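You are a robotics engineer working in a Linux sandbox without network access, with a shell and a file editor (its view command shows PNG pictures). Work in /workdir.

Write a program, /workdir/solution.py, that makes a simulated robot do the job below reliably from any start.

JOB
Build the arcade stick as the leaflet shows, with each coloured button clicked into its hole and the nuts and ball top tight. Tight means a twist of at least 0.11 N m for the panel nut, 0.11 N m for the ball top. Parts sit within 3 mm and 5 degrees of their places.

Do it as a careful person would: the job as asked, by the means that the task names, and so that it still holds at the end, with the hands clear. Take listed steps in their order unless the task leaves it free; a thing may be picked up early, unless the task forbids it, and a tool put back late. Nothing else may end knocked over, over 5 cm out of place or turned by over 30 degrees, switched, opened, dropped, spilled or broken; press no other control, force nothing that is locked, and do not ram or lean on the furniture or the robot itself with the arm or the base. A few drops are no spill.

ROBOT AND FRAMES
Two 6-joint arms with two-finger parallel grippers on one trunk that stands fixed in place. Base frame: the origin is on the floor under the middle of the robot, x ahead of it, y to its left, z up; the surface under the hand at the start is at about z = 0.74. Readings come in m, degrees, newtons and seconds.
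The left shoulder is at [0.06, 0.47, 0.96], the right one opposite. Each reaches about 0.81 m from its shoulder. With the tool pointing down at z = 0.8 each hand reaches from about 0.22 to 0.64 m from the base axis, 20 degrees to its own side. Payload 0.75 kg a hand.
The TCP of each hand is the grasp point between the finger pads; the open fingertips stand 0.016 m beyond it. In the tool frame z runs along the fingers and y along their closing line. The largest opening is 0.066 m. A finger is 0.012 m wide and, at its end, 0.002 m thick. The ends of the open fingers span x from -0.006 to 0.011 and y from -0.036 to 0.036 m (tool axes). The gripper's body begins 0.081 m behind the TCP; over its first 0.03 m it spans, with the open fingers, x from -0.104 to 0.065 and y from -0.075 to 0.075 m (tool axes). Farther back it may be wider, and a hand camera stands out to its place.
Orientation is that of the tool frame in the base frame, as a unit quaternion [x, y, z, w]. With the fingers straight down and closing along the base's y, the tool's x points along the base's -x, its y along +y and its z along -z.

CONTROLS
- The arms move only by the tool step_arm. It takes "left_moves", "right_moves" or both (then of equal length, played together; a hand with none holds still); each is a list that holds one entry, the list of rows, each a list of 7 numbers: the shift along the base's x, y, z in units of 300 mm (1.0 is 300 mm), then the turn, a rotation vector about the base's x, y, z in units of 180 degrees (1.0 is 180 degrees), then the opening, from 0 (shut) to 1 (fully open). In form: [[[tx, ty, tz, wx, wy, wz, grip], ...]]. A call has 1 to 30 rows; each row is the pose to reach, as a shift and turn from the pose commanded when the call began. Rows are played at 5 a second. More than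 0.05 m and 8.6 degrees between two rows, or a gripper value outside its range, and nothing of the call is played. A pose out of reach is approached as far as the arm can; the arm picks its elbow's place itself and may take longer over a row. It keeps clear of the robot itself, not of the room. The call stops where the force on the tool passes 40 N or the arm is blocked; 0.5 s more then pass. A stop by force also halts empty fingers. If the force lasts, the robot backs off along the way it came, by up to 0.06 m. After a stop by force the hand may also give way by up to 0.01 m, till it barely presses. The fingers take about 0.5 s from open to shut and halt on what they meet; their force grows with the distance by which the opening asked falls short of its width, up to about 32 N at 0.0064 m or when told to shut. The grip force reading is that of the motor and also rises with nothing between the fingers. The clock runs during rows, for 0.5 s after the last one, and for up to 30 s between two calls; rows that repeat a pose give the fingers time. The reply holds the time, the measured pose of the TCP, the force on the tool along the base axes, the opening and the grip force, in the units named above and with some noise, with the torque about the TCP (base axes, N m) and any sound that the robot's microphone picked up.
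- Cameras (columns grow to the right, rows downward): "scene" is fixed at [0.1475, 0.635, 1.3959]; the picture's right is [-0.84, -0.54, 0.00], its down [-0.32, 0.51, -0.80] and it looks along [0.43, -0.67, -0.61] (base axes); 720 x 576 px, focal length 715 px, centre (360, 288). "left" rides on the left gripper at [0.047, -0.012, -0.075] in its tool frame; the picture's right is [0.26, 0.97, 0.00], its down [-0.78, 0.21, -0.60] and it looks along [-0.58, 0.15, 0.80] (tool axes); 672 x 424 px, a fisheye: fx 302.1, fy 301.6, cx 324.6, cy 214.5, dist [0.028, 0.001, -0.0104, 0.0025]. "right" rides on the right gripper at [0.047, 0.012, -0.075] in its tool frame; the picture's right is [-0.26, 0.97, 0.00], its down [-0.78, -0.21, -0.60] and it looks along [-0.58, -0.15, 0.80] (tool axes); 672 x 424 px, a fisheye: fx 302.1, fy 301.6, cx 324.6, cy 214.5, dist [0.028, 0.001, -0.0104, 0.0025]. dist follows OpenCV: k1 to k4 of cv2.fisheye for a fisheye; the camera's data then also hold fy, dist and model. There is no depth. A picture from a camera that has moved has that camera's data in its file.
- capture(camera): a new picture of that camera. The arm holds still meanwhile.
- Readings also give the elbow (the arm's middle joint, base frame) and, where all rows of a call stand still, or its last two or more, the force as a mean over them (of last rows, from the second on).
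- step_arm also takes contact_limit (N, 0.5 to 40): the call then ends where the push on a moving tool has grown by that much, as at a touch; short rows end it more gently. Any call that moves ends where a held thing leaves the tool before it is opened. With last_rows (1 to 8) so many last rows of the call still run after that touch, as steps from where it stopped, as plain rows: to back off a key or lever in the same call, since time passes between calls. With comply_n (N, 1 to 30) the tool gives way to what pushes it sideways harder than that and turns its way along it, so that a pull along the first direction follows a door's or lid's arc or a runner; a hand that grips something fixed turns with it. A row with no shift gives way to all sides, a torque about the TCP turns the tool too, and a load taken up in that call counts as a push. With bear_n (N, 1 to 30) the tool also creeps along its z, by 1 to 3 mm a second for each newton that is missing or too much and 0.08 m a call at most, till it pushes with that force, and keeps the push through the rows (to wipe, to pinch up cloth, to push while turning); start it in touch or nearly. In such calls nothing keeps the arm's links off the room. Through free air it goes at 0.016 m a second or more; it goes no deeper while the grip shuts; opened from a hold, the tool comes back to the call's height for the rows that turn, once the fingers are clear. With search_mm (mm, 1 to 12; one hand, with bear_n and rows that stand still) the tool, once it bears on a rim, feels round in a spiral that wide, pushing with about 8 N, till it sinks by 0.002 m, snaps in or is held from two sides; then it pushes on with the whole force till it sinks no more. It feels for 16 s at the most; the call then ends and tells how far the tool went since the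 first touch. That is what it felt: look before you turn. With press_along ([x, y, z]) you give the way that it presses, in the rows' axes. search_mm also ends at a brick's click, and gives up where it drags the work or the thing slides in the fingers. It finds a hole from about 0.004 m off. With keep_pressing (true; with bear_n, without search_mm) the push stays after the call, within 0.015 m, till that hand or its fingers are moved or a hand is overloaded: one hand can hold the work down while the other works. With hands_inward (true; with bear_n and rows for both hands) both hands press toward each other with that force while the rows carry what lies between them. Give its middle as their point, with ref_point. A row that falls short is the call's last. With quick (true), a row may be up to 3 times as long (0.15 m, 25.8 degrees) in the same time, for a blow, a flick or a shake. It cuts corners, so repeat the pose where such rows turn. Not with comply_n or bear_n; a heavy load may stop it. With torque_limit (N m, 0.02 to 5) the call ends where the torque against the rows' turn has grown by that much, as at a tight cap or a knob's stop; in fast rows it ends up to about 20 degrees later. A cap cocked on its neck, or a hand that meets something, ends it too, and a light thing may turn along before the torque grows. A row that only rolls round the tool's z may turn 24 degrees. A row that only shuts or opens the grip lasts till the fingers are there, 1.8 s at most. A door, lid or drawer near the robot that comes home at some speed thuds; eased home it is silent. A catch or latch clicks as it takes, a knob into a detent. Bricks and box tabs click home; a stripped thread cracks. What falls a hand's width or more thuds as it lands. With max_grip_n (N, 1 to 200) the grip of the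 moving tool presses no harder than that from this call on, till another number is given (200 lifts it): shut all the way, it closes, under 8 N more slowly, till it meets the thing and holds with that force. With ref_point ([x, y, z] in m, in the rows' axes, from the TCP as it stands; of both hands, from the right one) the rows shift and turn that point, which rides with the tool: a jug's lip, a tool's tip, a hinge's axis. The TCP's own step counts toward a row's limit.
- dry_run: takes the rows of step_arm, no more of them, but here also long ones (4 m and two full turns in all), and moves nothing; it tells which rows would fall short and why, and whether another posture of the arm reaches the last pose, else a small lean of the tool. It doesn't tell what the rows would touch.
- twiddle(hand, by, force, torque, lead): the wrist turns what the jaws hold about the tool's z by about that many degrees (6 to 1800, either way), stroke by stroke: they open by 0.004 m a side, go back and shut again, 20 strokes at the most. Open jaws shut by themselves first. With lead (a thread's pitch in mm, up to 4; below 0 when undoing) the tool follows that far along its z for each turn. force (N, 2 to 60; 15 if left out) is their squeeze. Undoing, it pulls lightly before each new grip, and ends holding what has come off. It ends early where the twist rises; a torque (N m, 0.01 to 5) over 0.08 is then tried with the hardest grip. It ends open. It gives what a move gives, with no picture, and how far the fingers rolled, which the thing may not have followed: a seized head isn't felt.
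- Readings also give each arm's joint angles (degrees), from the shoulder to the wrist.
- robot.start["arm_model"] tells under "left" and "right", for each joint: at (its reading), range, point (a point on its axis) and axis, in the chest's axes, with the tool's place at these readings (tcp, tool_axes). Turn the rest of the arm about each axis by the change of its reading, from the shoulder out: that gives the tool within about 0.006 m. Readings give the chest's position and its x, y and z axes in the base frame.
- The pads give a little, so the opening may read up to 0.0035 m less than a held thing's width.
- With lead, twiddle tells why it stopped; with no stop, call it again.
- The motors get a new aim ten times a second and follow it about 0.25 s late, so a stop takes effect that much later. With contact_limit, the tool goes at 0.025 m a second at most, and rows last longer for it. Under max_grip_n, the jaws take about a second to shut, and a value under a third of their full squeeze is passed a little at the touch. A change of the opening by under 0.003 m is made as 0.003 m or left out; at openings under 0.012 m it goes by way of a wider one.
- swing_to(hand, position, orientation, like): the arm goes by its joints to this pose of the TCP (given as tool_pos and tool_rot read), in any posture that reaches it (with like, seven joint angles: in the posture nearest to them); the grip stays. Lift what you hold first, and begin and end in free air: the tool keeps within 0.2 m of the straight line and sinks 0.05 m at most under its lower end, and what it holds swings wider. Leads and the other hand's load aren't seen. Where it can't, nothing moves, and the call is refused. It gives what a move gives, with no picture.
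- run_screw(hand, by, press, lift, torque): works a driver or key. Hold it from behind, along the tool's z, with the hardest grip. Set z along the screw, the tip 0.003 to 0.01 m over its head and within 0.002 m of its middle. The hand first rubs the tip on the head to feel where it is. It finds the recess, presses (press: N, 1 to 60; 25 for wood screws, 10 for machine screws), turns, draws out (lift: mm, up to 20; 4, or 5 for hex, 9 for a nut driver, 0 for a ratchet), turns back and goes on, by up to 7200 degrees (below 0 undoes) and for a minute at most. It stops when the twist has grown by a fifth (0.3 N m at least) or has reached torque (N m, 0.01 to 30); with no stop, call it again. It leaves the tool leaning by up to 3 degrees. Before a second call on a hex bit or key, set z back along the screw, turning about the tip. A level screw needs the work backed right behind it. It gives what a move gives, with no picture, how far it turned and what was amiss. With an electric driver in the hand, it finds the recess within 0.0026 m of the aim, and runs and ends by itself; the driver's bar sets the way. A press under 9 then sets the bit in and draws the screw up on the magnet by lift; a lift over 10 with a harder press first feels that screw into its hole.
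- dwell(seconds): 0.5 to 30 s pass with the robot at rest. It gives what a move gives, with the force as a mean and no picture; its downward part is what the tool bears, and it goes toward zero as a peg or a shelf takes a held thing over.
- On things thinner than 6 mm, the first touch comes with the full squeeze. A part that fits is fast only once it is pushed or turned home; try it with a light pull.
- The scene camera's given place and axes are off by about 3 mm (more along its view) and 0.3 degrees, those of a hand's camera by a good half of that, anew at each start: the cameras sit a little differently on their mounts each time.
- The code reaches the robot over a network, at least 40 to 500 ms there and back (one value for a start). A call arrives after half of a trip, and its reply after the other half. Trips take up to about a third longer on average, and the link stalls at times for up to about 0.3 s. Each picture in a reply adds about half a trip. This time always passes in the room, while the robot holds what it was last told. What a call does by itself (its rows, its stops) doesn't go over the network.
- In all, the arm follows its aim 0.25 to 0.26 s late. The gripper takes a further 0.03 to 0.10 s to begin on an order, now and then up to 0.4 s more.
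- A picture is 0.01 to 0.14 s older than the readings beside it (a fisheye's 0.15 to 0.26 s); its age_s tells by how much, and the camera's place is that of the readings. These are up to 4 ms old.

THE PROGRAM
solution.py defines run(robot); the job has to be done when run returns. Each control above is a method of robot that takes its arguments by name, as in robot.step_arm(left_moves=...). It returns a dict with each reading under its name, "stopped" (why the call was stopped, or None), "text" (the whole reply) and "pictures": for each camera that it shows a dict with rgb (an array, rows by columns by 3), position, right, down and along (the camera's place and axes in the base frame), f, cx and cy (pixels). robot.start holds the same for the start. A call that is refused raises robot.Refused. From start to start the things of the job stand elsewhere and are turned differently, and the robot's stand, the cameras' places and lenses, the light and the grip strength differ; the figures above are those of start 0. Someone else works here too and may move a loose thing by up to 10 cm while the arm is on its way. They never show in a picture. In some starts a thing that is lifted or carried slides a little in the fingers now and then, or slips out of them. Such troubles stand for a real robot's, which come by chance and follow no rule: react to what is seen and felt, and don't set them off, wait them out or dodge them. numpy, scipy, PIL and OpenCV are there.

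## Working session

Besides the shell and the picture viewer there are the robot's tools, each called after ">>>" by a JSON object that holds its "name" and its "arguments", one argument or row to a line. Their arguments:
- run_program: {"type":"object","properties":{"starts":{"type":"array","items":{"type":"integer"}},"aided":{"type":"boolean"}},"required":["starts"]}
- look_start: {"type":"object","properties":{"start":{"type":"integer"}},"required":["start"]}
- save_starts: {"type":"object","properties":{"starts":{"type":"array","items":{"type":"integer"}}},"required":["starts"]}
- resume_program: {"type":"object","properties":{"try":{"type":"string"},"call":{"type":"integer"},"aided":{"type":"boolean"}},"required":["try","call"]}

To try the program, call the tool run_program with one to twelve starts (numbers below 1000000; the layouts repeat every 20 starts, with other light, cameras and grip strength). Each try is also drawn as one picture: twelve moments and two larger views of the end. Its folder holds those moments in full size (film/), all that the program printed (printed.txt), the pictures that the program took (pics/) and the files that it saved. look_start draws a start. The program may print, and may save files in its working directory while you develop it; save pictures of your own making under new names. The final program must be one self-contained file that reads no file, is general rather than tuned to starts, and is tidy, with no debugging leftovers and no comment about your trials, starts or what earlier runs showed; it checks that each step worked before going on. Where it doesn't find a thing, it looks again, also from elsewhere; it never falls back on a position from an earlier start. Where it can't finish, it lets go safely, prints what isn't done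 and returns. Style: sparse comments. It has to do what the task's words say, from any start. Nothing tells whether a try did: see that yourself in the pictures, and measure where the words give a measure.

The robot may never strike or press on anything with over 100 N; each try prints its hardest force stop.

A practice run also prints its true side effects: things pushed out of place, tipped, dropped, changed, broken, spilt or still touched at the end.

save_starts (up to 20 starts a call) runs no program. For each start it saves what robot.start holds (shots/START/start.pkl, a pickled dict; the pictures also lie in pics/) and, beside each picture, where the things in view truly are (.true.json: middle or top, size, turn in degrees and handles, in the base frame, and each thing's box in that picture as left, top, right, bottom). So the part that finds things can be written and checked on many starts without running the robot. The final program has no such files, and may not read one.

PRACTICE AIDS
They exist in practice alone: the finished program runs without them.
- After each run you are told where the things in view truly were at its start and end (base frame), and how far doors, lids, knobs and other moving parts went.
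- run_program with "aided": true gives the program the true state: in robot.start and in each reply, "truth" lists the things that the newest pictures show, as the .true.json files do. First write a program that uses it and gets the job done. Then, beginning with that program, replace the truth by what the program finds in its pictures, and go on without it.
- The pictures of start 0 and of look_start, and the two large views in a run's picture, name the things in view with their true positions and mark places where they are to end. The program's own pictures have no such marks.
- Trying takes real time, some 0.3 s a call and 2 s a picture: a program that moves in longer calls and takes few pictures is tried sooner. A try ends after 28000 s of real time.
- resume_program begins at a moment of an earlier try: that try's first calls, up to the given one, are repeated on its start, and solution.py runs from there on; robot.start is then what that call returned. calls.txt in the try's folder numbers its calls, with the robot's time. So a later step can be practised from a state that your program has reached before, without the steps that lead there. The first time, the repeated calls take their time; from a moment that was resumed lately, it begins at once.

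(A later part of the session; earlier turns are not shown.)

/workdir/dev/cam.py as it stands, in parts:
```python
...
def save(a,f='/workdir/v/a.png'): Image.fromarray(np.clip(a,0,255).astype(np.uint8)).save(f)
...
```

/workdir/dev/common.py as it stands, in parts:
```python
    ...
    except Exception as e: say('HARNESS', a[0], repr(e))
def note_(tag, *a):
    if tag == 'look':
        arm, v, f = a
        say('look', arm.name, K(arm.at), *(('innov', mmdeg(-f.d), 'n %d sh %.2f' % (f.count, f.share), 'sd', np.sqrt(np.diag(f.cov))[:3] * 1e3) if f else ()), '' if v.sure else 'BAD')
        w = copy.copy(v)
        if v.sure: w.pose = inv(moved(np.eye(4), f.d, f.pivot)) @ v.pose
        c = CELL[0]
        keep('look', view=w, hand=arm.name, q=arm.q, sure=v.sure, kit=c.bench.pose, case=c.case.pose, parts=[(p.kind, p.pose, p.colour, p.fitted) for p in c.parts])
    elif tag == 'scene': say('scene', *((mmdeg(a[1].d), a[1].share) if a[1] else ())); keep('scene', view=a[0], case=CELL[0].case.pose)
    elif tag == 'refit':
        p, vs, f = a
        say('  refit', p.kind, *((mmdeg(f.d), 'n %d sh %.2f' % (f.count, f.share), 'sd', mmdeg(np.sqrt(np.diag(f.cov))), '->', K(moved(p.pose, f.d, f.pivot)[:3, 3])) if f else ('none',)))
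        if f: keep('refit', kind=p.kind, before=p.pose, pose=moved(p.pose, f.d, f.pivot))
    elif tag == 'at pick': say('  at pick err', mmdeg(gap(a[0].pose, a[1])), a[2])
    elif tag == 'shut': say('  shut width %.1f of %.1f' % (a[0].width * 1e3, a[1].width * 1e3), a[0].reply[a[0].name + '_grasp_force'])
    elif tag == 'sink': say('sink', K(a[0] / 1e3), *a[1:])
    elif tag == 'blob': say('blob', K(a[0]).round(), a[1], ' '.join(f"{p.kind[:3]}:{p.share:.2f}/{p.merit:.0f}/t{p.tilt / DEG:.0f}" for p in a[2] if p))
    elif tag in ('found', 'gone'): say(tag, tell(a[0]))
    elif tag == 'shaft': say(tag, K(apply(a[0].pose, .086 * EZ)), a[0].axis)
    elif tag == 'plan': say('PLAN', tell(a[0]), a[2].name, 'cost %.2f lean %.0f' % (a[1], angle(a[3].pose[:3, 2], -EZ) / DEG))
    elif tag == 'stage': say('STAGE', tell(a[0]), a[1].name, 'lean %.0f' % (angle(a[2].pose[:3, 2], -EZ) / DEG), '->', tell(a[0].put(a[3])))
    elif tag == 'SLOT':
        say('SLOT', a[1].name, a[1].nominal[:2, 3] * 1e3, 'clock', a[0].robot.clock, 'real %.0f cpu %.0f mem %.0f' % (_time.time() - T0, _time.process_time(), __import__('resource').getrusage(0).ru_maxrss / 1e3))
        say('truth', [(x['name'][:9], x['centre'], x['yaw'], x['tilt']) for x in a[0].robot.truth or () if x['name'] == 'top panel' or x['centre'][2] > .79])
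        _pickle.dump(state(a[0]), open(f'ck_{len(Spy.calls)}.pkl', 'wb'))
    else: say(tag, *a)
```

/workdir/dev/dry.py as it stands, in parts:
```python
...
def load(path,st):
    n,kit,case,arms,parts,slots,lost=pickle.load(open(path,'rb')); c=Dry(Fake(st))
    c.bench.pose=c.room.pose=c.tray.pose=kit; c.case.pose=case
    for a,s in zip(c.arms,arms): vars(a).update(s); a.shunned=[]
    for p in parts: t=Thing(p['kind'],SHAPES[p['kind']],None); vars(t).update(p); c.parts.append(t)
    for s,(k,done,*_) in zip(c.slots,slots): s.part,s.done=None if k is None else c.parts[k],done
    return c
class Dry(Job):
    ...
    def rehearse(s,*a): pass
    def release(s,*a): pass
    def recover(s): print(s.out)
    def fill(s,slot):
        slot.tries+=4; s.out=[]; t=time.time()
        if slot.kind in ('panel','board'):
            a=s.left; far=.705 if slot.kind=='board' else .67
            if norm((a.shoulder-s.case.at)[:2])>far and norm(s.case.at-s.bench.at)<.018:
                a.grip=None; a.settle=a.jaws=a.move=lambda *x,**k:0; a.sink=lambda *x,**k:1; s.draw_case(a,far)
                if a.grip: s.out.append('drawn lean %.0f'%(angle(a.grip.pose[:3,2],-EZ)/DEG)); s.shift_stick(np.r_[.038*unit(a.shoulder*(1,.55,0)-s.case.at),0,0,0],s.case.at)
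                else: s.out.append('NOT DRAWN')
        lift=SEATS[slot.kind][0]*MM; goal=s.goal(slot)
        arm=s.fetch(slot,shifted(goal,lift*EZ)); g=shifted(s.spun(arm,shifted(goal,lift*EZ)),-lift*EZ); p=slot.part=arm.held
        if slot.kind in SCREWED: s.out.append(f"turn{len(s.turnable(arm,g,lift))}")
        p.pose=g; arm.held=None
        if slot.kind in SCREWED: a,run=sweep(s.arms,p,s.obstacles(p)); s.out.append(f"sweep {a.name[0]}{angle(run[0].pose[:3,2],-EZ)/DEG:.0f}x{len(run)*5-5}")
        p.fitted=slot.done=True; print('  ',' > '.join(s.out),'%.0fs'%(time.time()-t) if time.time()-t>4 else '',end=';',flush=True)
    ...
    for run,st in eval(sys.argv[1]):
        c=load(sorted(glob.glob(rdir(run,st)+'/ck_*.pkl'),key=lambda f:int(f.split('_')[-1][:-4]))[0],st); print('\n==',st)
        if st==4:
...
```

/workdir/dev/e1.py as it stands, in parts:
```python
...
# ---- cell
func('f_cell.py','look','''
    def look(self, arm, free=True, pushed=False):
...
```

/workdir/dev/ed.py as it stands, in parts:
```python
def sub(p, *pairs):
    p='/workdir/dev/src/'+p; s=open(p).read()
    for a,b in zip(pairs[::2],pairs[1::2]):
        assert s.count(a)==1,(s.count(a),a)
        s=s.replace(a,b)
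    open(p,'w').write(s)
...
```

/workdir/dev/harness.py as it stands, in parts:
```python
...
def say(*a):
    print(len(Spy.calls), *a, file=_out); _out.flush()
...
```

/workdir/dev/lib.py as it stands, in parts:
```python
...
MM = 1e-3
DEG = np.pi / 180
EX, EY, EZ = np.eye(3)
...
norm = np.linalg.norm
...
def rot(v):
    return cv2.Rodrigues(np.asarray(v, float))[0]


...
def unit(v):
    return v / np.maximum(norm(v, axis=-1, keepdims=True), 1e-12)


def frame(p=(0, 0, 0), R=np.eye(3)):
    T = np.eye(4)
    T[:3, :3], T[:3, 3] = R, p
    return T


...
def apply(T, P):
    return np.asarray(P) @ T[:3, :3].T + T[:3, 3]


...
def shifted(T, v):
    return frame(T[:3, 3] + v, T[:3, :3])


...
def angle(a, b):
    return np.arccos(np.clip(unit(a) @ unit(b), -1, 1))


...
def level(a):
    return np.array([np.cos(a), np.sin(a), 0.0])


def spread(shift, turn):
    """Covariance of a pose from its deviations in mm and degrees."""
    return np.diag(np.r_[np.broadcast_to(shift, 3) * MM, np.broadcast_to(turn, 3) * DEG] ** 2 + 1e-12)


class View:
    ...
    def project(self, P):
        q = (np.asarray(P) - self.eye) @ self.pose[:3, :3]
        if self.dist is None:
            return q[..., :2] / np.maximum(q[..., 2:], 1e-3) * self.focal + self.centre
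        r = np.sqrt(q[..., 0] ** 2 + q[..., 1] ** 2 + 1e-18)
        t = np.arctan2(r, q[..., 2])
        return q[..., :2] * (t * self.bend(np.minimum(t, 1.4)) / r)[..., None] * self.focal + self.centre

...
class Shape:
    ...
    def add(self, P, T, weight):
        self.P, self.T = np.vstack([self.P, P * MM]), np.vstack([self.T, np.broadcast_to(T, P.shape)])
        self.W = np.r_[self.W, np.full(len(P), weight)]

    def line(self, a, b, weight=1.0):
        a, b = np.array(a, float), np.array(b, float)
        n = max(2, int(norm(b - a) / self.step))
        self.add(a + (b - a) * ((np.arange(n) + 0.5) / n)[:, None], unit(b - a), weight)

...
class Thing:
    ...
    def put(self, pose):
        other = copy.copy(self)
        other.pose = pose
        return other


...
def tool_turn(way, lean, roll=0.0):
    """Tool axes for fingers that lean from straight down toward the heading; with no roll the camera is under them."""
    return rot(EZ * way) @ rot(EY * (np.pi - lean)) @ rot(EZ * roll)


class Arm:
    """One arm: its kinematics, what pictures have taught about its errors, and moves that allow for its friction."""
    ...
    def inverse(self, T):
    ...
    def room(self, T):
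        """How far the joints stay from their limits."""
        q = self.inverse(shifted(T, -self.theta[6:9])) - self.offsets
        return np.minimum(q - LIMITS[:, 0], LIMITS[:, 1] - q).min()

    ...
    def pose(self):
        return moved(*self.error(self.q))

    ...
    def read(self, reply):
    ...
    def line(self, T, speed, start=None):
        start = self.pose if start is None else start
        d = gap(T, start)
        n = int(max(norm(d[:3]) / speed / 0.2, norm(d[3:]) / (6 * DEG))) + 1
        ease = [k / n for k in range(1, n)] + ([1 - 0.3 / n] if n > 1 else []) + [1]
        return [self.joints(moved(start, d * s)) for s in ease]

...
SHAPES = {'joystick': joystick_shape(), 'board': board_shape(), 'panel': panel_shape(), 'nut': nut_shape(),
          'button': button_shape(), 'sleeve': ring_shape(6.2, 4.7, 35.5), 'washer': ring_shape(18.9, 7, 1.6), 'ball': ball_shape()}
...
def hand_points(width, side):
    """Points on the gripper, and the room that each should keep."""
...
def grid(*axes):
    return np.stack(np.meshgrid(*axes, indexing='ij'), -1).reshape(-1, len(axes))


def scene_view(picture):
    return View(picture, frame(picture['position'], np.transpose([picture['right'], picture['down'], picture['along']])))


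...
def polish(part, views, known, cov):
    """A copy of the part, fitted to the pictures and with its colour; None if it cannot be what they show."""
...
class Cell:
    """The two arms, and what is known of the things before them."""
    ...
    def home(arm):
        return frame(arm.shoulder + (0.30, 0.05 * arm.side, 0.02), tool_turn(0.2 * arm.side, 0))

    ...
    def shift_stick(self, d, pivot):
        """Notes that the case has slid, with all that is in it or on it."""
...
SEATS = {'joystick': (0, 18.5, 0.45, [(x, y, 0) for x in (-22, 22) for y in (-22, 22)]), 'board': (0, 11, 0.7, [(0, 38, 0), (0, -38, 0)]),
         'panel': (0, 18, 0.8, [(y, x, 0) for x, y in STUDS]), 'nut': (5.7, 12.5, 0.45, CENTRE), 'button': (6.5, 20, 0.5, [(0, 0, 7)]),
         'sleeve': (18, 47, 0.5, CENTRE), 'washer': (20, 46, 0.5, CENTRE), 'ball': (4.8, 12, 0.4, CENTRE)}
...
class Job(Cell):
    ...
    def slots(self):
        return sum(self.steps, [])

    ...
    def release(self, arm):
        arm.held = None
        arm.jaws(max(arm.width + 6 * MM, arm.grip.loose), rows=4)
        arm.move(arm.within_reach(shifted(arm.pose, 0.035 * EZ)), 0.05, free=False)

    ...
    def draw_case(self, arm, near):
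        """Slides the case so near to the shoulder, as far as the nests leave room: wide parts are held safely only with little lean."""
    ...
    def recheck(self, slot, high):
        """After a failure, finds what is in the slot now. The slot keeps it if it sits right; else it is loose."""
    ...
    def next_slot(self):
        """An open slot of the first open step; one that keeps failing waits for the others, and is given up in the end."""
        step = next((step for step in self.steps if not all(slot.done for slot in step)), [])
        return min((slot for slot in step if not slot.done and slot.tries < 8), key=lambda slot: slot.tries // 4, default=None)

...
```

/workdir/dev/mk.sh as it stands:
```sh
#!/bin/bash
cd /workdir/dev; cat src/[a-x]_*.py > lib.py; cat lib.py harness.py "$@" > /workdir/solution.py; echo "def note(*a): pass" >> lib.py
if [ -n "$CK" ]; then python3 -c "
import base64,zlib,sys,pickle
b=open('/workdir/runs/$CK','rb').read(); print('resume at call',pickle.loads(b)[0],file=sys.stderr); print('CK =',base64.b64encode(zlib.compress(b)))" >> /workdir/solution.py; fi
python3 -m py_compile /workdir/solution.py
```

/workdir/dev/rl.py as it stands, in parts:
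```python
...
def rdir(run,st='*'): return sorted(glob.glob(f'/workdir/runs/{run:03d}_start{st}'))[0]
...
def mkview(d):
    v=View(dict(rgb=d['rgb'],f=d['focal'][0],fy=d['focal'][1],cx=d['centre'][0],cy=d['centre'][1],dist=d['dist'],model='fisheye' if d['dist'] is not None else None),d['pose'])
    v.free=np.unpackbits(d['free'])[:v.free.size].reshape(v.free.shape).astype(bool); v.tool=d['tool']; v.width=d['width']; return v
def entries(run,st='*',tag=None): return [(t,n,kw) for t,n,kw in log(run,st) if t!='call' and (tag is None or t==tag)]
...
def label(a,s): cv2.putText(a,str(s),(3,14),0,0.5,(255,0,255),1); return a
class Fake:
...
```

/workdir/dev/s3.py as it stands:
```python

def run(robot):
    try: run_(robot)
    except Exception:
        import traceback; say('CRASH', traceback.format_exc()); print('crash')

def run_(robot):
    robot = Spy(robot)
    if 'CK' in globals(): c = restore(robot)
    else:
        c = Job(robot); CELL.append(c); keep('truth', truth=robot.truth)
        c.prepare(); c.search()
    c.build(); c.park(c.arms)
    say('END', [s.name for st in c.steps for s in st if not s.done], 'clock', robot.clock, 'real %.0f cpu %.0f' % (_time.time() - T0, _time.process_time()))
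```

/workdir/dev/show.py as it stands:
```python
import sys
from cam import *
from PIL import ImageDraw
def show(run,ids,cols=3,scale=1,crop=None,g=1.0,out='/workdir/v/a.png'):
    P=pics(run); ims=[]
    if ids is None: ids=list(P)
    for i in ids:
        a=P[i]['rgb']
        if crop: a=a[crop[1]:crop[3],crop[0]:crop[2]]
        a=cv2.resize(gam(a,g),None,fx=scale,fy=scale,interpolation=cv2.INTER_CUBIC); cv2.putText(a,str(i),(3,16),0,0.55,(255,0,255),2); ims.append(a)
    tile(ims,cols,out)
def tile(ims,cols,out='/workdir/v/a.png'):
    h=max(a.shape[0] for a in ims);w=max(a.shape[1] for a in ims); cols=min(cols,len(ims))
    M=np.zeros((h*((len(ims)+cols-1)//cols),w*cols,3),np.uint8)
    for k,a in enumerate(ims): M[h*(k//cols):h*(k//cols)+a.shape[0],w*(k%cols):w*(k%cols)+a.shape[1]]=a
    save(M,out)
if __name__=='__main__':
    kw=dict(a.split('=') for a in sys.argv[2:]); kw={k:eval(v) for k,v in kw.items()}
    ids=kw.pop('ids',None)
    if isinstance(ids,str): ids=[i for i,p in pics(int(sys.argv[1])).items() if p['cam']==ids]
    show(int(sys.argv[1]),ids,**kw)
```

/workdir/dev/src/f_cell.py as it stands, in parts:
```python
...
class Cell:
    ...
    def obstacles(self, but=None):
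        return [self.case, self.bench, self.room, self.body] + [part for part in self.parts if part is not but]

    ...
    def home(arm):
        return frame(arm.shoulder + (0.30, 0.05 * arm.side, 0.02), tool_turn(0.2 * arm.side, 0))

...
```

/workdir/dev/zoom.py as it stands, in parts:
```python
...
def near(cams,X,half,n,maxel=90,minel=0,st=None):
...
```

View /workdir/dev/o.png

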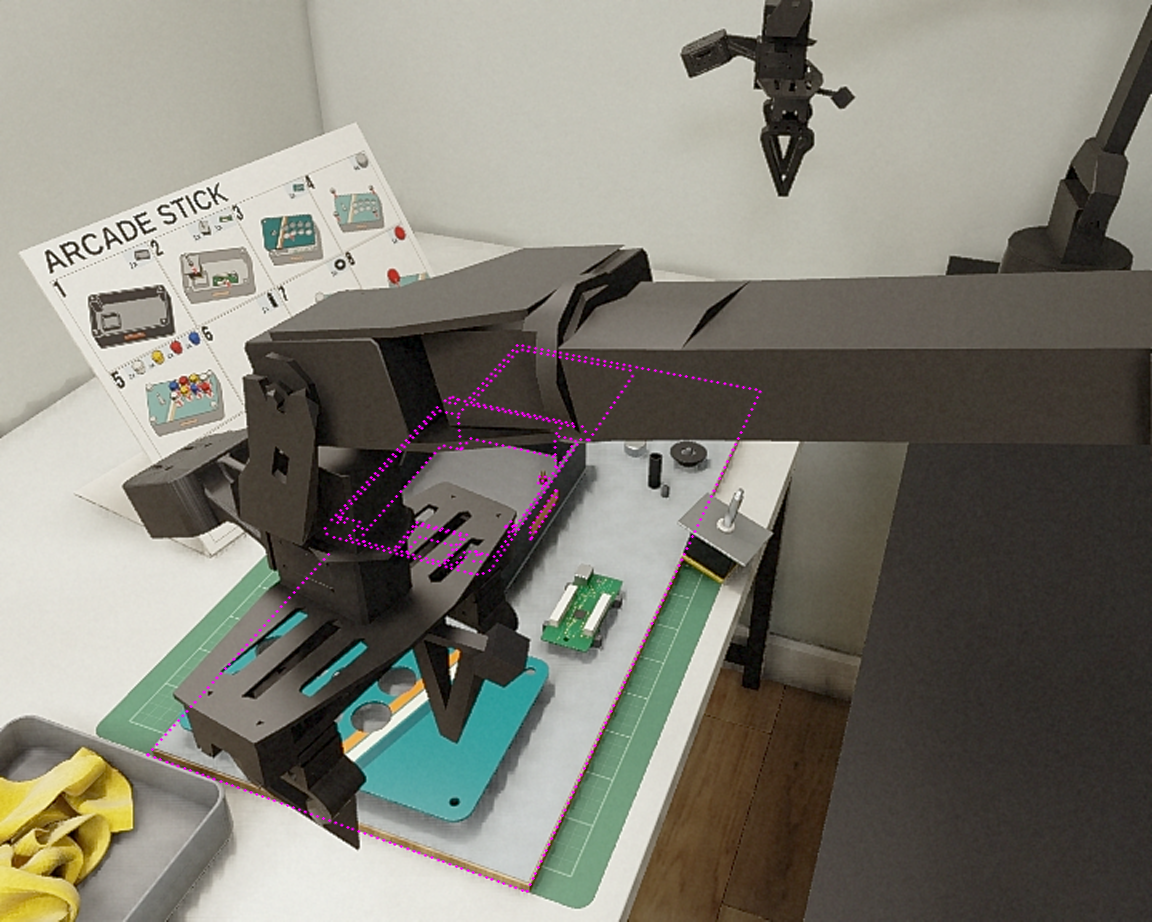

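```bash
cd /workdir/dev; cat > t91.py <<'EOF'
from rl import *
import json
cams={}
for f in glob.glob('/workdir/runs/*/pics/000_scene.json')+glob.glob('/workdir/shots/*/pics/000_scene.json'):
    j=json.load(open(f)); cams[tuple(j['position'])]=f.split('/')[3]
C=np.array(list(cams)); print(len(C),C.min(0),C.max(0),C.mean(0),C.std(0))
np.save('cams.npy',C)
arm=Arm(Fake(0),'left'); print(arm.links, arm.shoulder)
def body(T):
    q=arm.inverse(T); yaw=rot(EZ*q[0]); elbow=arm.shoulder+arm.links[0]*yaw@(np.sin(q[1]+arm.crook),0,np.cos(q[1]+arm.crook)); wrist=T[:3,3]-arm.links[2]*T[:3,2]
    P=np.vstack([np.linspace(arm.shoulder,elbow,8),np.linspace(elbow,wrist,10),np.linspace(wrist,T[:3,3]-.1*T[:3,2],4)]); r=np.r_[np.full(18,.04),np.full(4,.04)]
    H=apply(T,hand_points(.066,-1)[0][::5]); return np.vstack([P,H]),np.r_[r,np.full(len(H),.005)],q
case=grid((.37,.5,.68),(-.18,0,.14),[.8]); bench=grid((.23,.4,.68),(-.39,0,.32),[.75])
def clear(T,X):
    P,r,q=body(T); out=[]
    for c in C:
        d=unit(X-c); v=P-c; t=np.clip(v@d.T,0,None); dist=np.sqrt(np.maximum((v**2).sum(1)[:,None]-t**2,0))-r[:,None]; out.append(dist.min())
    return np.array(out)*1e3
def show(name,T):
    a,b=clear(T,grid(np.linspace(.37,.68,6),np.linspace(-.18,.14,6),[.8])),clear(T,grid(np.linspace(.23,.68,8),np.linspace(-.39,.32,10),[.75]))
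    print(name,'room %.0f'%(arm.room(T)/DEG),'case clr min %.0f p10 %.0f med %.0f'%(a.min(),np.percentile(a,10),np.median(a)),'bench min %.0f p10 %.0f med %.0f'%(b.min(),np.percentile(b,10),np.median(b)),body(T)[2]/DEG)
show('now',Cell.home(arm))
for yaw in (0,15,30,45,60):
  for r,z,lean in ((.30,.02,0),(.30,-.06,0),(.42,-.06,0),(.5,-.05,45),(.42,-.03,60)):
    show((yaw,r,z,lean),frame(arm.shoulder+r*level(yaw*DEG)+z*EZ,tool_turn(yaw*DEG,lean*DEG)))
EOF
python3 t91.py
```

```text
41 [-0.66 -0.51  1.34] [0.45 0.97 2.09] [0.09 0.28 1.64] [0.21 0.38 0.17]
(np.float64(0.3058113470752843), np.float64(0.30009941686047975), np.float64(0.19972636280671613)) [0.06 0.47 0.96]
now room 45 case clr min -38 p10 -36 med 123 bench min -38 p10 -37 med 13 [ -9.46  -8.13 114.71  -0.    73.42   2.  ]
(0, 0.3, 0.02, 0) room 44 case clr min -39 p10 -35 med 173 bench min -39 p10 -38 med 61 [  0.    -8.9  115.51   0.    73.38   0.  ]
(0, 0.3, -0.06, 0) room 35 case clr min -38 p10 -15 med 172 bench min -39 p10 -36 med 64 [  0.    -2.27 125.02   0.    57.25   0.  ]
(0, 0.42, -0.06, 0) room 50 case clr min -39 p10 -35 med 176 bench min -38 p10 -38 med 71 [ 0.   17.81 97.37  0.   64.82  0.  ]
(0, 0.5, -0.05, 45) room -6 case clr min -39 p10 -29 med 173 bench min -39 p10 -37 med 71 [  0.    12.86 115.91   0.     6.22   0.  ]
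(0, 0.42, -0.03, 60) room -20 case clr min -33 p10 -2 med 171 bench min -37 p10 -34 med 63 [  0.   -0.8 141.1 180.   20.3 180. ]
(15, 0.3, 0.02, 0) room 44 case clr min -37 p10 -9 med 179 bench min -39 p10 -37 med 102 [ 15.    -8.9  115.51  -0.    73.38  -0.  ]
(15, 0.3, -0.06, 0) room 35 case clr min -33 p10 6 med 184 bench min -38 p10 -35 med 107 [ 15.    -2.27 125.02   0.    57.25   0.  ]
(15, 0.42, -0.06, 0) room 50 case clr min -39 p10 -7 med 214 bench min -38 p10 -35 med 119 [15.   17.81 97.37  0.   64.82  0.  ]
(15, 0.5, -0.05, 45) room -6 case clr min -35 p10 -3 med 205 bench min -38 p10 -35 med 118 [ 15.    12.86 115.91   0.     6.22  -0.  ]
(15, 0.42, -0.03, 60) room -20 case clr min -33 p10 13 med 185 bench min -40 p10 -36 med 109 [  15.    -0.8  141.1 -180.    20.3  180. ]
(30, 0.3, 0.02, 0) room 44 case clr min -39 p10 -0 med 182 bench min -38 p10 -34 med 106 [ 30.    -8.9  115.51   0.    73.38  -0.  ]
(30, 0.3, -0.06, 0) room 35 case clr min -38 p10 15 med 196 bench min -39 p10 -33 med 118 [ 30.    -2.27 125.02   0.    57.25  -0.  ]
(30, 0.42, -0.06, 0) room 50 case clr min -33 p10 20 med 247 bench min -38 p10 -36 med 128 [30.   17.81 97.37 -0.   64.82  0.  ]
(30, 0.5, -0.05, 45) room -6 case clr min -34 p10 22 med 234 bench min -38 p10 -31 med 127 [ 30.    12.86 115.91  -0.     6.22   0.  ]
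(30, 0.42, -0.03, 60) room -20 case clr min -12 p10 30 med 203 bench min -38 p10 -29 med 119 [  30.    -0.8  141.1 -180.    20.3  180. ]
(45, 0.3, 0.02, 0) room 44 case clr min -34 p10 28 med 202 bench min -38 p10 -29 med 132 [ 45.    -8.9  115.51  -0.    73.38   0.  ]
(45, 0.3, -0.06, 0) room 35 case clr min -18 p10 36 med 222 bench min -40 p10 -18 med 138 [ 45.    -2.27 125.02  -0.    57.25   0.  ]
(45, 0.42, -0.06, 0) room 50 case clr min -34 p10 50 med 271 bench min -36 p10 -0 med 140 [45.   17.81 97.37 -0.   64.82  0.  ]
(45, 0.5, -0.05, 45) room -6 case clr min -32 p10 46 med 258 bench min -35 p10 -2 med 140 [ 45.    12.86 115.91   0.     6.22  -0.  ]
(45, 0.42, -0.03, 60) room -20 case clr min 7 p10 51 med 226 bench min -34 p10 -3 med 145 [  45.    -0.8  141.1 -180.    20.3 -180. ]
(60, 0.3, 0.02, 0) room 44 case clr min -5 p10 49 med 242 bench min -36 p10 8 med 176 [ 60.    -8.9  115.51   0.    73.38  -0.  ]
(60, 0.3, -0.06, 0) room 35 case clr min 12 p10 61 med 244 bench min -37 p10 17 med 176 [ 60.    -2.27 125.02  -0.    57.25  -0.  ]
(60, 0.42, -0.06, 0) room 50 case clr min -6 p10 81 med 283 bench min -37 p10 25 med 175 [60.   17.81 97.37 -0.   64.82 -0.  ]
(60, 0.5, -0.05, 45) room -6 case clr min 3 p10 73 med 274 bench min -37 p10 16 med 175 [ 60.    12.86 115.91   0.     6.22  -0.  ]
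(60, 0.42, -0.03, 60) room -20 case clr min 32 p10 71 med 248 bench min -33 p10 22 med 176 [  60.    -0.8  141.1 -180.    20.3  180. ]
```

```bash
cd /workdir/dev; cat > t92.py <<'EOF'
from rl import *
import json
rows={}
for f in glob.glob('/workdir/runs/*/pics/000_scene.json')+glob.glob('/workdir/shots/*/pics/000_scene.json'):
    j=json.load(open(f)); s=f.split('/')[3]; s=int(s.split('start')[-1]); rows[s]=(np.array(j['position']),j['f'])
for s in sorted(rows,key=lambda s:(s%20,s)): print(s%20,s,*rows[s],end=' | ')
EOF
python3 t92.py
```

```text
0 0 [0.15 0.64 1.4 ] 714.8 | 0 40 [0.24 0.15 1.77] 720.4 | 0 100 [0.17 0.66 1.37] 707.1 | 1 1 [-0.09  0.35  1.52] 721.4 | 1 41 [ 0.02 -0.06  2.09] 791.3 | 1 101 [-0.27  0.54  1.76] 791.3 | 2 2 [0.18 0.6  1.48] 634.9 | 2 42 [-0.66  0.75  1.89] 791.3 | 2 102 [-0.29  0.49  1.81] 791.3 | 3 3 [ 0.18 -0.01  1.79] 665.4 | 3 43 [ 0.2  -0.03  1.8 ] 651.1 | 4 4 [0.09 0.   1.76] 682.0 | 4 44 [0.2  0.05 1.79] 665.0 | 4 104 [ 0.1  -0.17  1.76] 700.8 | 5 5 [0.18 0.62 1.4 ] 614.4 | 5 45 [0.2  0.02 1.75] 622.3 | 5 105 [0.18 0.66 1.34] 641.0 | 6 6 [ 0.18 -0.05  1.78] 659.4 | 6 26 [-0.01 -0.34  1.65] 680.5 | 6 46 [-0.15 -0.34  1.56] 678.1 | 6 106 [0.45 0.66 1.45] 609.7 | 7 7 [0.14 0.07 1.76] 612.2 | 7 47 [0.23 0.65 1.4 ] 626.4 | 8 8 [0.32 0.52 1.54] 597.3 | 8 48 [0.38 0.59 1.47] 608.3 | 9 9 [ 0.23 -0.19  1.8 ] 643.9 | 9 49 [0.13 0.03 1.78] 713.3 | 9 109 [0.03 0.35 1.62] 791.3 | 10 10 [-0.24  0.71  1.72] 791.3 | 10 50 [-0.2   0.61  1.83] 791.3 | 11 11 [0.14 0.04 1.76] 623.2 | 12 12 [0.09 0.09 1.74] 648.8 | 13 13 [ 0.25 -0.    1.81] 712.0 | 13 113 [0.35 0.62 1.53] 614.3 | 14 14 [0.3  0.68 1.45] 664.1 | 14 34 [ 0.03 -0.48  1.63] 696.7 | 15 15 [0.21 0.53 1.54] 600.9 | 16 16 [0.04 0.97 1.53] 791.3 | 17 17 [-0.24 -0.51  1.37] 754.6 | 18 18 [-0.07  0.34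  1.63] 791.3 | 19 19 [0.16 0.57 1.55] 644.3 | 
```

```bash
cd /workdir/dev; cat > t93.py <<'EOF'
from rl import *
import json
ims=[]
for s in range(20):
    a=cv2.imread(f'/workdir/shots/{s}/pics/000_scene.png'); p=Fake(s).start['pictures']['scene']; v=scene_view(p); a=np.ascontiguousarray(p['rgb'][...,::-1])
    for side in (1,-1):
        for yaw in (-10,20,45):
            t=np.array([.06,.47*side,0])+.3*level(side*yaw*DEG)
            u,w=v.project(t+.74*EZ),v.project(t+.98*EZ); cv2.line(a,tuple(u.astype(int)),tuple(w.astype(int)),(255,0,255),3)
    ims.append(label(cv2.resize(a,(360,288),interpolation=cv2.INTER_AREA),s))
cv2.imwrite('o.png',np.vstack([np.hstack(ims[k:k+5]) for k in range(0,20,5)]))
hi=set()
for s in range(20):
    for f in glob.glob(f'/workdir/shots/{s}/pics/*.true.json'):
        t=json.load(open(f)); t=t if isinstance(t,list) else t.get('things',t)
        for x in t:
            c=x.get('centre') or x.get('top'); top=x.get('foot_top_z',[0,c[2]])[1]
            if abs(c[1])>.4 or top>.86: hi.add((s,x['name'],tuple(c),top))
print(sorted(hi)[:60])
EOF
python3 t93.py | cut -c1-3000
```

```text
[(9, 'blue arcade button', (0.503, -0.425, 0.755), 0.77), (9, 'panel nut', (0.445, -0.428, 0.746), 0.753), (9, 'panel nut', (0.558, -0.432, 0.746), 0.753), (9, 'yellow arcade button', (0.361, -0.425, 0.755), 0.77), (12, 'panel nut', (0.421, -0.435, 0.746), 0.753), (12, 'red arcade button', (0.334, -0.421, 0.755), 0.77)]
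```

View /workdir/dev/o.png

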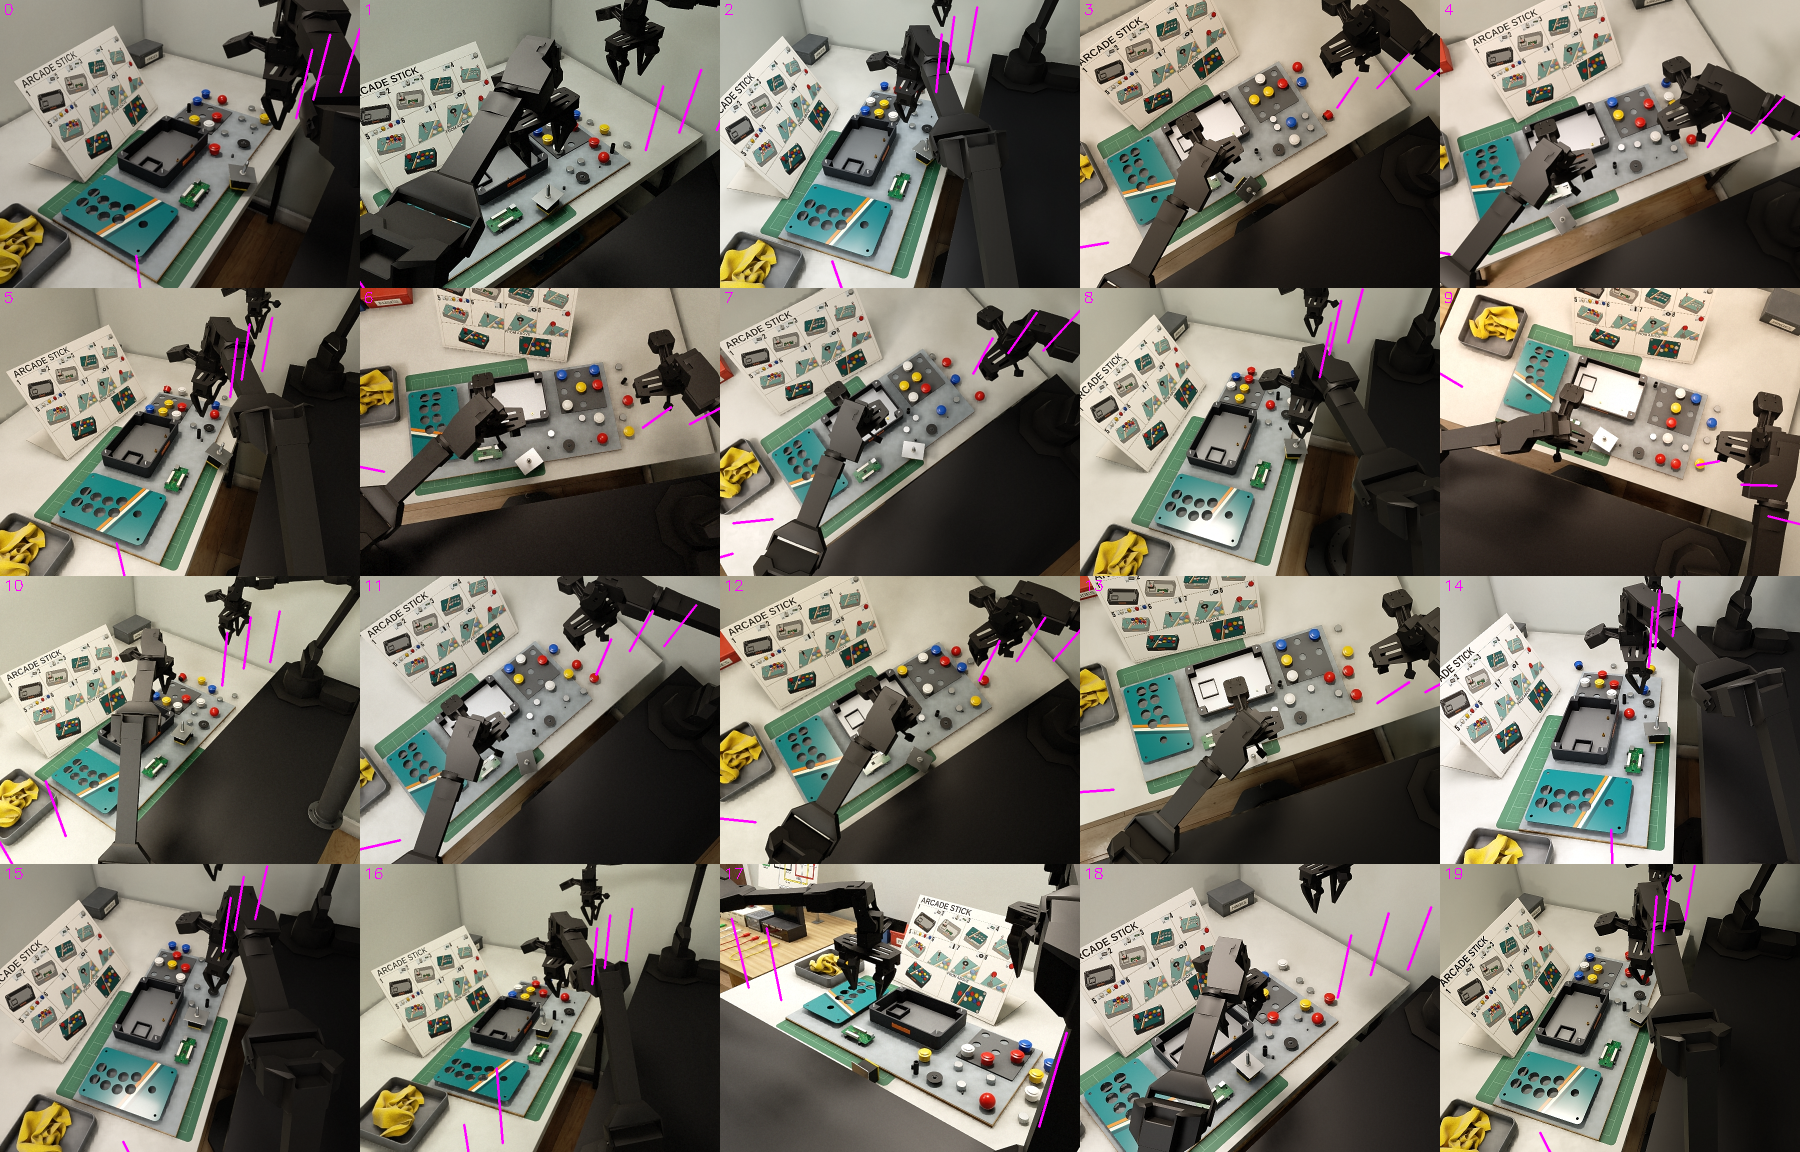

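```bash
cd /workdir/dev; cat > e3.py <<'EOF'
from ed import *
sub('f_cell.py','''        return frame(arm.shoulder + (0.30, 0.05 * arm.side, 0.02), tool_turn(0.2 * arm.side, 0))''',
'''        """Beside the bench, and out of the scene camera's way."""
        way = (10 if arm.name == 'right' else 60) * DEG
        return frame(arm.shoulder + 0.3 * level(way), tool_turn(way, 0))''')
EOF
python3 e3.py; ./mk.sh common.py s3.py
cat > t94.py <<'EOF'
# recheck: positives (views of the examine after a slot) and negatives (same views, other empty slots)
from rl import *
import dry,sys,re
run,st=39,int(sys.argv[1])
es=[(n,kw) for t,n,kw in entries(run,st,'look')]
cks=sorted(int(f.split('_')[-1][:-4]) for f in glob.glob(rdir(run,st)+'/ck_*.pkl'))
for a,b in zip(cks,cks[1:]+[99999]):
    c=dry.load(rdir(run,st)+f'/ck_{a}.pkl',st); slot=c.next_slot()
    ls=[kw for n,kw in es if a<n<=b and kw['sure']]
    goal=c.goal(slot); near=[kw for kw in ls if norm(kw['view']['tool'][:3,3]-goal[:3,3])<.2]
    if not near: continue
    c.case.pose=near[-1]['case']; goal=c.goal(slot)
    c.parts=[p for p in c.parts if p.fitted]
    views=[mkview(k['view']) for k in near[-(3 if slot.kind in ('nut','ball') else 1):]]
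    def test(slot):
        goal=c.goal(slot); part=Thing(slot.kind,SHAPES[slot.kind],goal)
        fits=[polish(part.put(shifted(goal,h*MM*EZ)),views,c.obstacles(),spread(2,3)) for h in {0,*SEATS[slot.kind][:2]}]
        p=max(filter(None,fits),key=lambda p:p.merit,default=None)
        return p and f'{p.name} {p.share:.2f} dz{(p.at-goal[:3,3])[2]*1e3:.0f}'
    k=c.slots.index(slot); nxt=c.slots[k+1] if k<17 else None
    print(slot.name,'+',test(slot),'  -',nxt and test(nxt))
EOF
python3 t94.py 106 & python3 t94.py 104 > o4.txt; wait; cat o4.txt
```

```text
joystick + joystick 0.64 dz-1   - board 0.14 dz2
board + board 0.56 dz0   - panel 0.32 dz-0
panel + panel 0.12 dz-1   - nut 0.11 dz11
nut + nut 0.63 dz1   - nut 0.16 dz4
nut + nut 0.63 dz1   - None
nut + nut 0.68 dz1   - nut 0.23 dz7
nut + nut 0.71 dz1   - white button 0.25 dz-3
blue button + blue button 0.64 dz1   - blue button 0.04 dz20
red button + red button 0.67 dz2   - white button 0.04 dz-3
yellow button + yellow button 0.69 dz2   - white button 0.07 dz-3
white button + white button 0.35 dz10   - white button 0.36 dz-0
white button + white button 0.67 dz2   - white button 0.16 dz-2
yellow button + yellow button 0.68 dz2   - white button 0.16 dz-3
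blue button + blue button 0.66 dz1   - white button 0.14 dz-3
red button + red button 0.68 dz1   - None
sleeve + sleeve 0.55 dz1   - washer 0.16 dz-1
washer + washer 0.72 dz1   - None
ball + ball 0.68 dz1   - None
joystick + joystick 0.62 dz-1   - board 0.12 dz2
board + board 0.55 dz-0   - panel 0.35 dz0
panel + panel 0.13 dz0   - nut 0.18 dz12
nut + nut 0.64 dz1   - nut 0.16 dz13
nut + nut 0.75 dz1   - None
nut + nut 0.62 dz1   - nut 0.14 dz12
nut + nut 0.71 dz1   - white button 0.26 dz-2
blue button + blue button 0.63 dz0   - blue button 0.07 dz21
red button + red button 0.68 dz1   - white button 0.18 dz-1
yellow button + yellow button 0.68 dz2   - white button 0.14 dz-5
white button + white button 0.67 dz2   - None
white button + white button 0.67 dz2   - None
yellow button + yellow button 0.70 dz2   - white button 0.14 dz-4
blue button + blue button 0.64 dz-1   - white button 0.05 dz-3
red button + red button 0.61 dz1   - None
sleeve + sleeve 0.54 dz2   - washer 0.15 dz-1
washer + washer 0.74 dz1   - None
ball + ball 0.63 dz1   - None
```

```bash
cd /workdir/dev; python3 - <<'EOF'
s=open('common.py').read()
s=s.replace("""def note_(tag, *a):
""","""class Stop(BaseException): pass
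TROUBLES = []
def note_(tag, *a):
    if tag == 'TROUBLE': TROUBLES.append(a)
    if tag == 'SLOT' and len(TROUBLES) > 7: raise Stop()
""")
s=s.replace("""    try: run_(robot)
""","""    try: run_(robot)
    except Stop: say('STOPPED'); print('stopped')
""")
open('common.py','w').write(s)
s=open('dry.py').read()
a=s.index("            a=s.left; far="); b=s.index("        lift=SEATS")
s=s[:a]+"""            a=s.left; near=.69 if slot.kind=='board' else .655; way=np.array((-.79,.61,0)); d=min(.053-(s.case.at-s.bench.at)@way,norm((a.shoulder-s.case.at)[:2])-near)
            if d>.012:
                a.grip=None; a.settle=a.jaws=a.move=lambda *x,**k:0; a.sink=lambda *x,**k:1; s.draw_case(a,near)
                if a.grip: s.out.append('drawn %.0f lean %.0f'%(d*1e3,angle(a.grip.pose[:3,2],-EZ)/DEG)); s.shift_stick(np.r_[d*way,0,0,0],s.case.at)
                else: s.out.append('NOT DRAWN')
"""+s[b:]
s=s.replace("    def release(s,*a): pass","    def release(s,*a): pass\n    def recheck(s,*a): pass")
open('dry.py','w').write(s)
EOF
sed -i 's/^echo "def note.*//; s/echo "def note(\*a): pass" >> lib.py/printf "def note(*a): pass\\ndef mmdeg(d): return d\\n" >> lib.py/' mk.sh; ./mk.sh common.py s3.py; (time python3 dry.py "[(39,100)]") 2>&1 | cut -c1-1500 & python3 dry.py "[(39,102),(39,109)]" > o4.txt 2>&1; wait; cut -c1-1500 o4.txt
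```

```text
== 100
   joy[-229  -14]t12 l42 ;   red[-112  -86]t0 r15 > drawn 31 lean 30 > boa[-149   90]t0 r30 ;   drawn 22 lean 20 > pan[-34 238]t0 l25 w17.7 c0.51 ;   nut[ -95 -185]t0 r15 > turn13 > sweep r5x180 ;   nut[-106 -287]t0 r40 > turn13 > sweep r40x70 ;   nut[-156 -264]t0 r20 > nut[-170   40]t0 l10 > turn13 > sweep l0x180 6s;   nut[-102 -380]t0 r0 > nut[-170  -80]t0 l30 > turn13 > sweep l25x80 4s;   blu[  63 -291]t0 r25 > blu[-170   40]t0 l30 ;   red[-170  -20]t0 l40 ;   yel[  11 -182]t0 r35 ;   whi[ -42 -182]t0 r30 ;   whi[-148 -385]t0 r10 > whi[-170  -20]t0 l25 ;   yel[-173 -312]t0 r35 ;   blu[  73 -368]t0 r30 ;   red[ -41 -237]t0 r20 ;   sle[  62 -234]t0 r55 ;   was[-167 -165]t0 r60 ;   bal[   5 -365]t0 r10 > bal[-170  -20]t0 l25 > turn13 > sweep l20x110 ;
real	0m25.201s
user	0m24.701s
sys	0m0.051s

== 102
   joy[-193  -40]t0 l15 ;   boa[-149   90]t0 r15 ;   pan[-34 238]t0 l20 w17.2 c0.13 ;   nut[-115 -165]t0 r0 > turn13 > sweep r0x180 ;   nut[-103 -231]t0 r15 > turn13 > sweep r15x120 ;   nut[-106 -294]t0 r35 > turn13 > sweep l0x180 ;   nut[ -61 -327]t0 r0 > nut[-145  -20]t0 l20 > turn13 > sweep l20x105 5s;   blu[  63 -182]t0 r25 ;   red[  -3 -349]t0 r20 ;   yel[  11 -182]t0 r15 ;   whi[ -42 -182]t0 r10 ;   whi[  63 -236]t0 r20 ;   yel[  11 -236]t0 r15 ;   blu[  55 -359]t0 r10 ;   red[ -81 -382]t0 r5 ;   sle[   4 -142]t0 r35 ;   was[-168 -165]t0 r35 ;   bal[-169 -317]t0 r35 > turn12 > sweep l15x130 ;
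== 109
   joy[-163  -47]t0 r25 ;   boa[-149   90]t0 r10 ;   drawn 31 lean 20 > pan[-34 238]t0 l25 w17.7 c0.51 ;   nut[-103 -194]t0 r0 > turn13 > sweep r0x180 ;   nut[-103 -305]t0 r10 > turn13 > sweep r10x180 ;   nut[ -54 -368]t0 r25 > turn13 > sweep l0x180 ;   nut[  59 -373]t0 r0 > nut[-170  -20]t0 l20 > turn13 > sweep l25x120 5s;   blu[  63 -291]t0 r15 ;   red[ -41 -236]t0 r15 ;   yel[  11 -236]t0 r10 ;   whi[  63 -236]t0 r5 ;   whi[ -94 -240]t0 r10 ;   yel[-138 -366]t0 r10 ;   blu[   3 -366]t0 r5 ;   red[-165 -289]t0 r0 ;   sle[  68 -149]t0 r25 ;   was[-167 -165]t0 r25 ;   bal[-165 -238]t0 r25 > turn13 > sweep l15x115 ;
```

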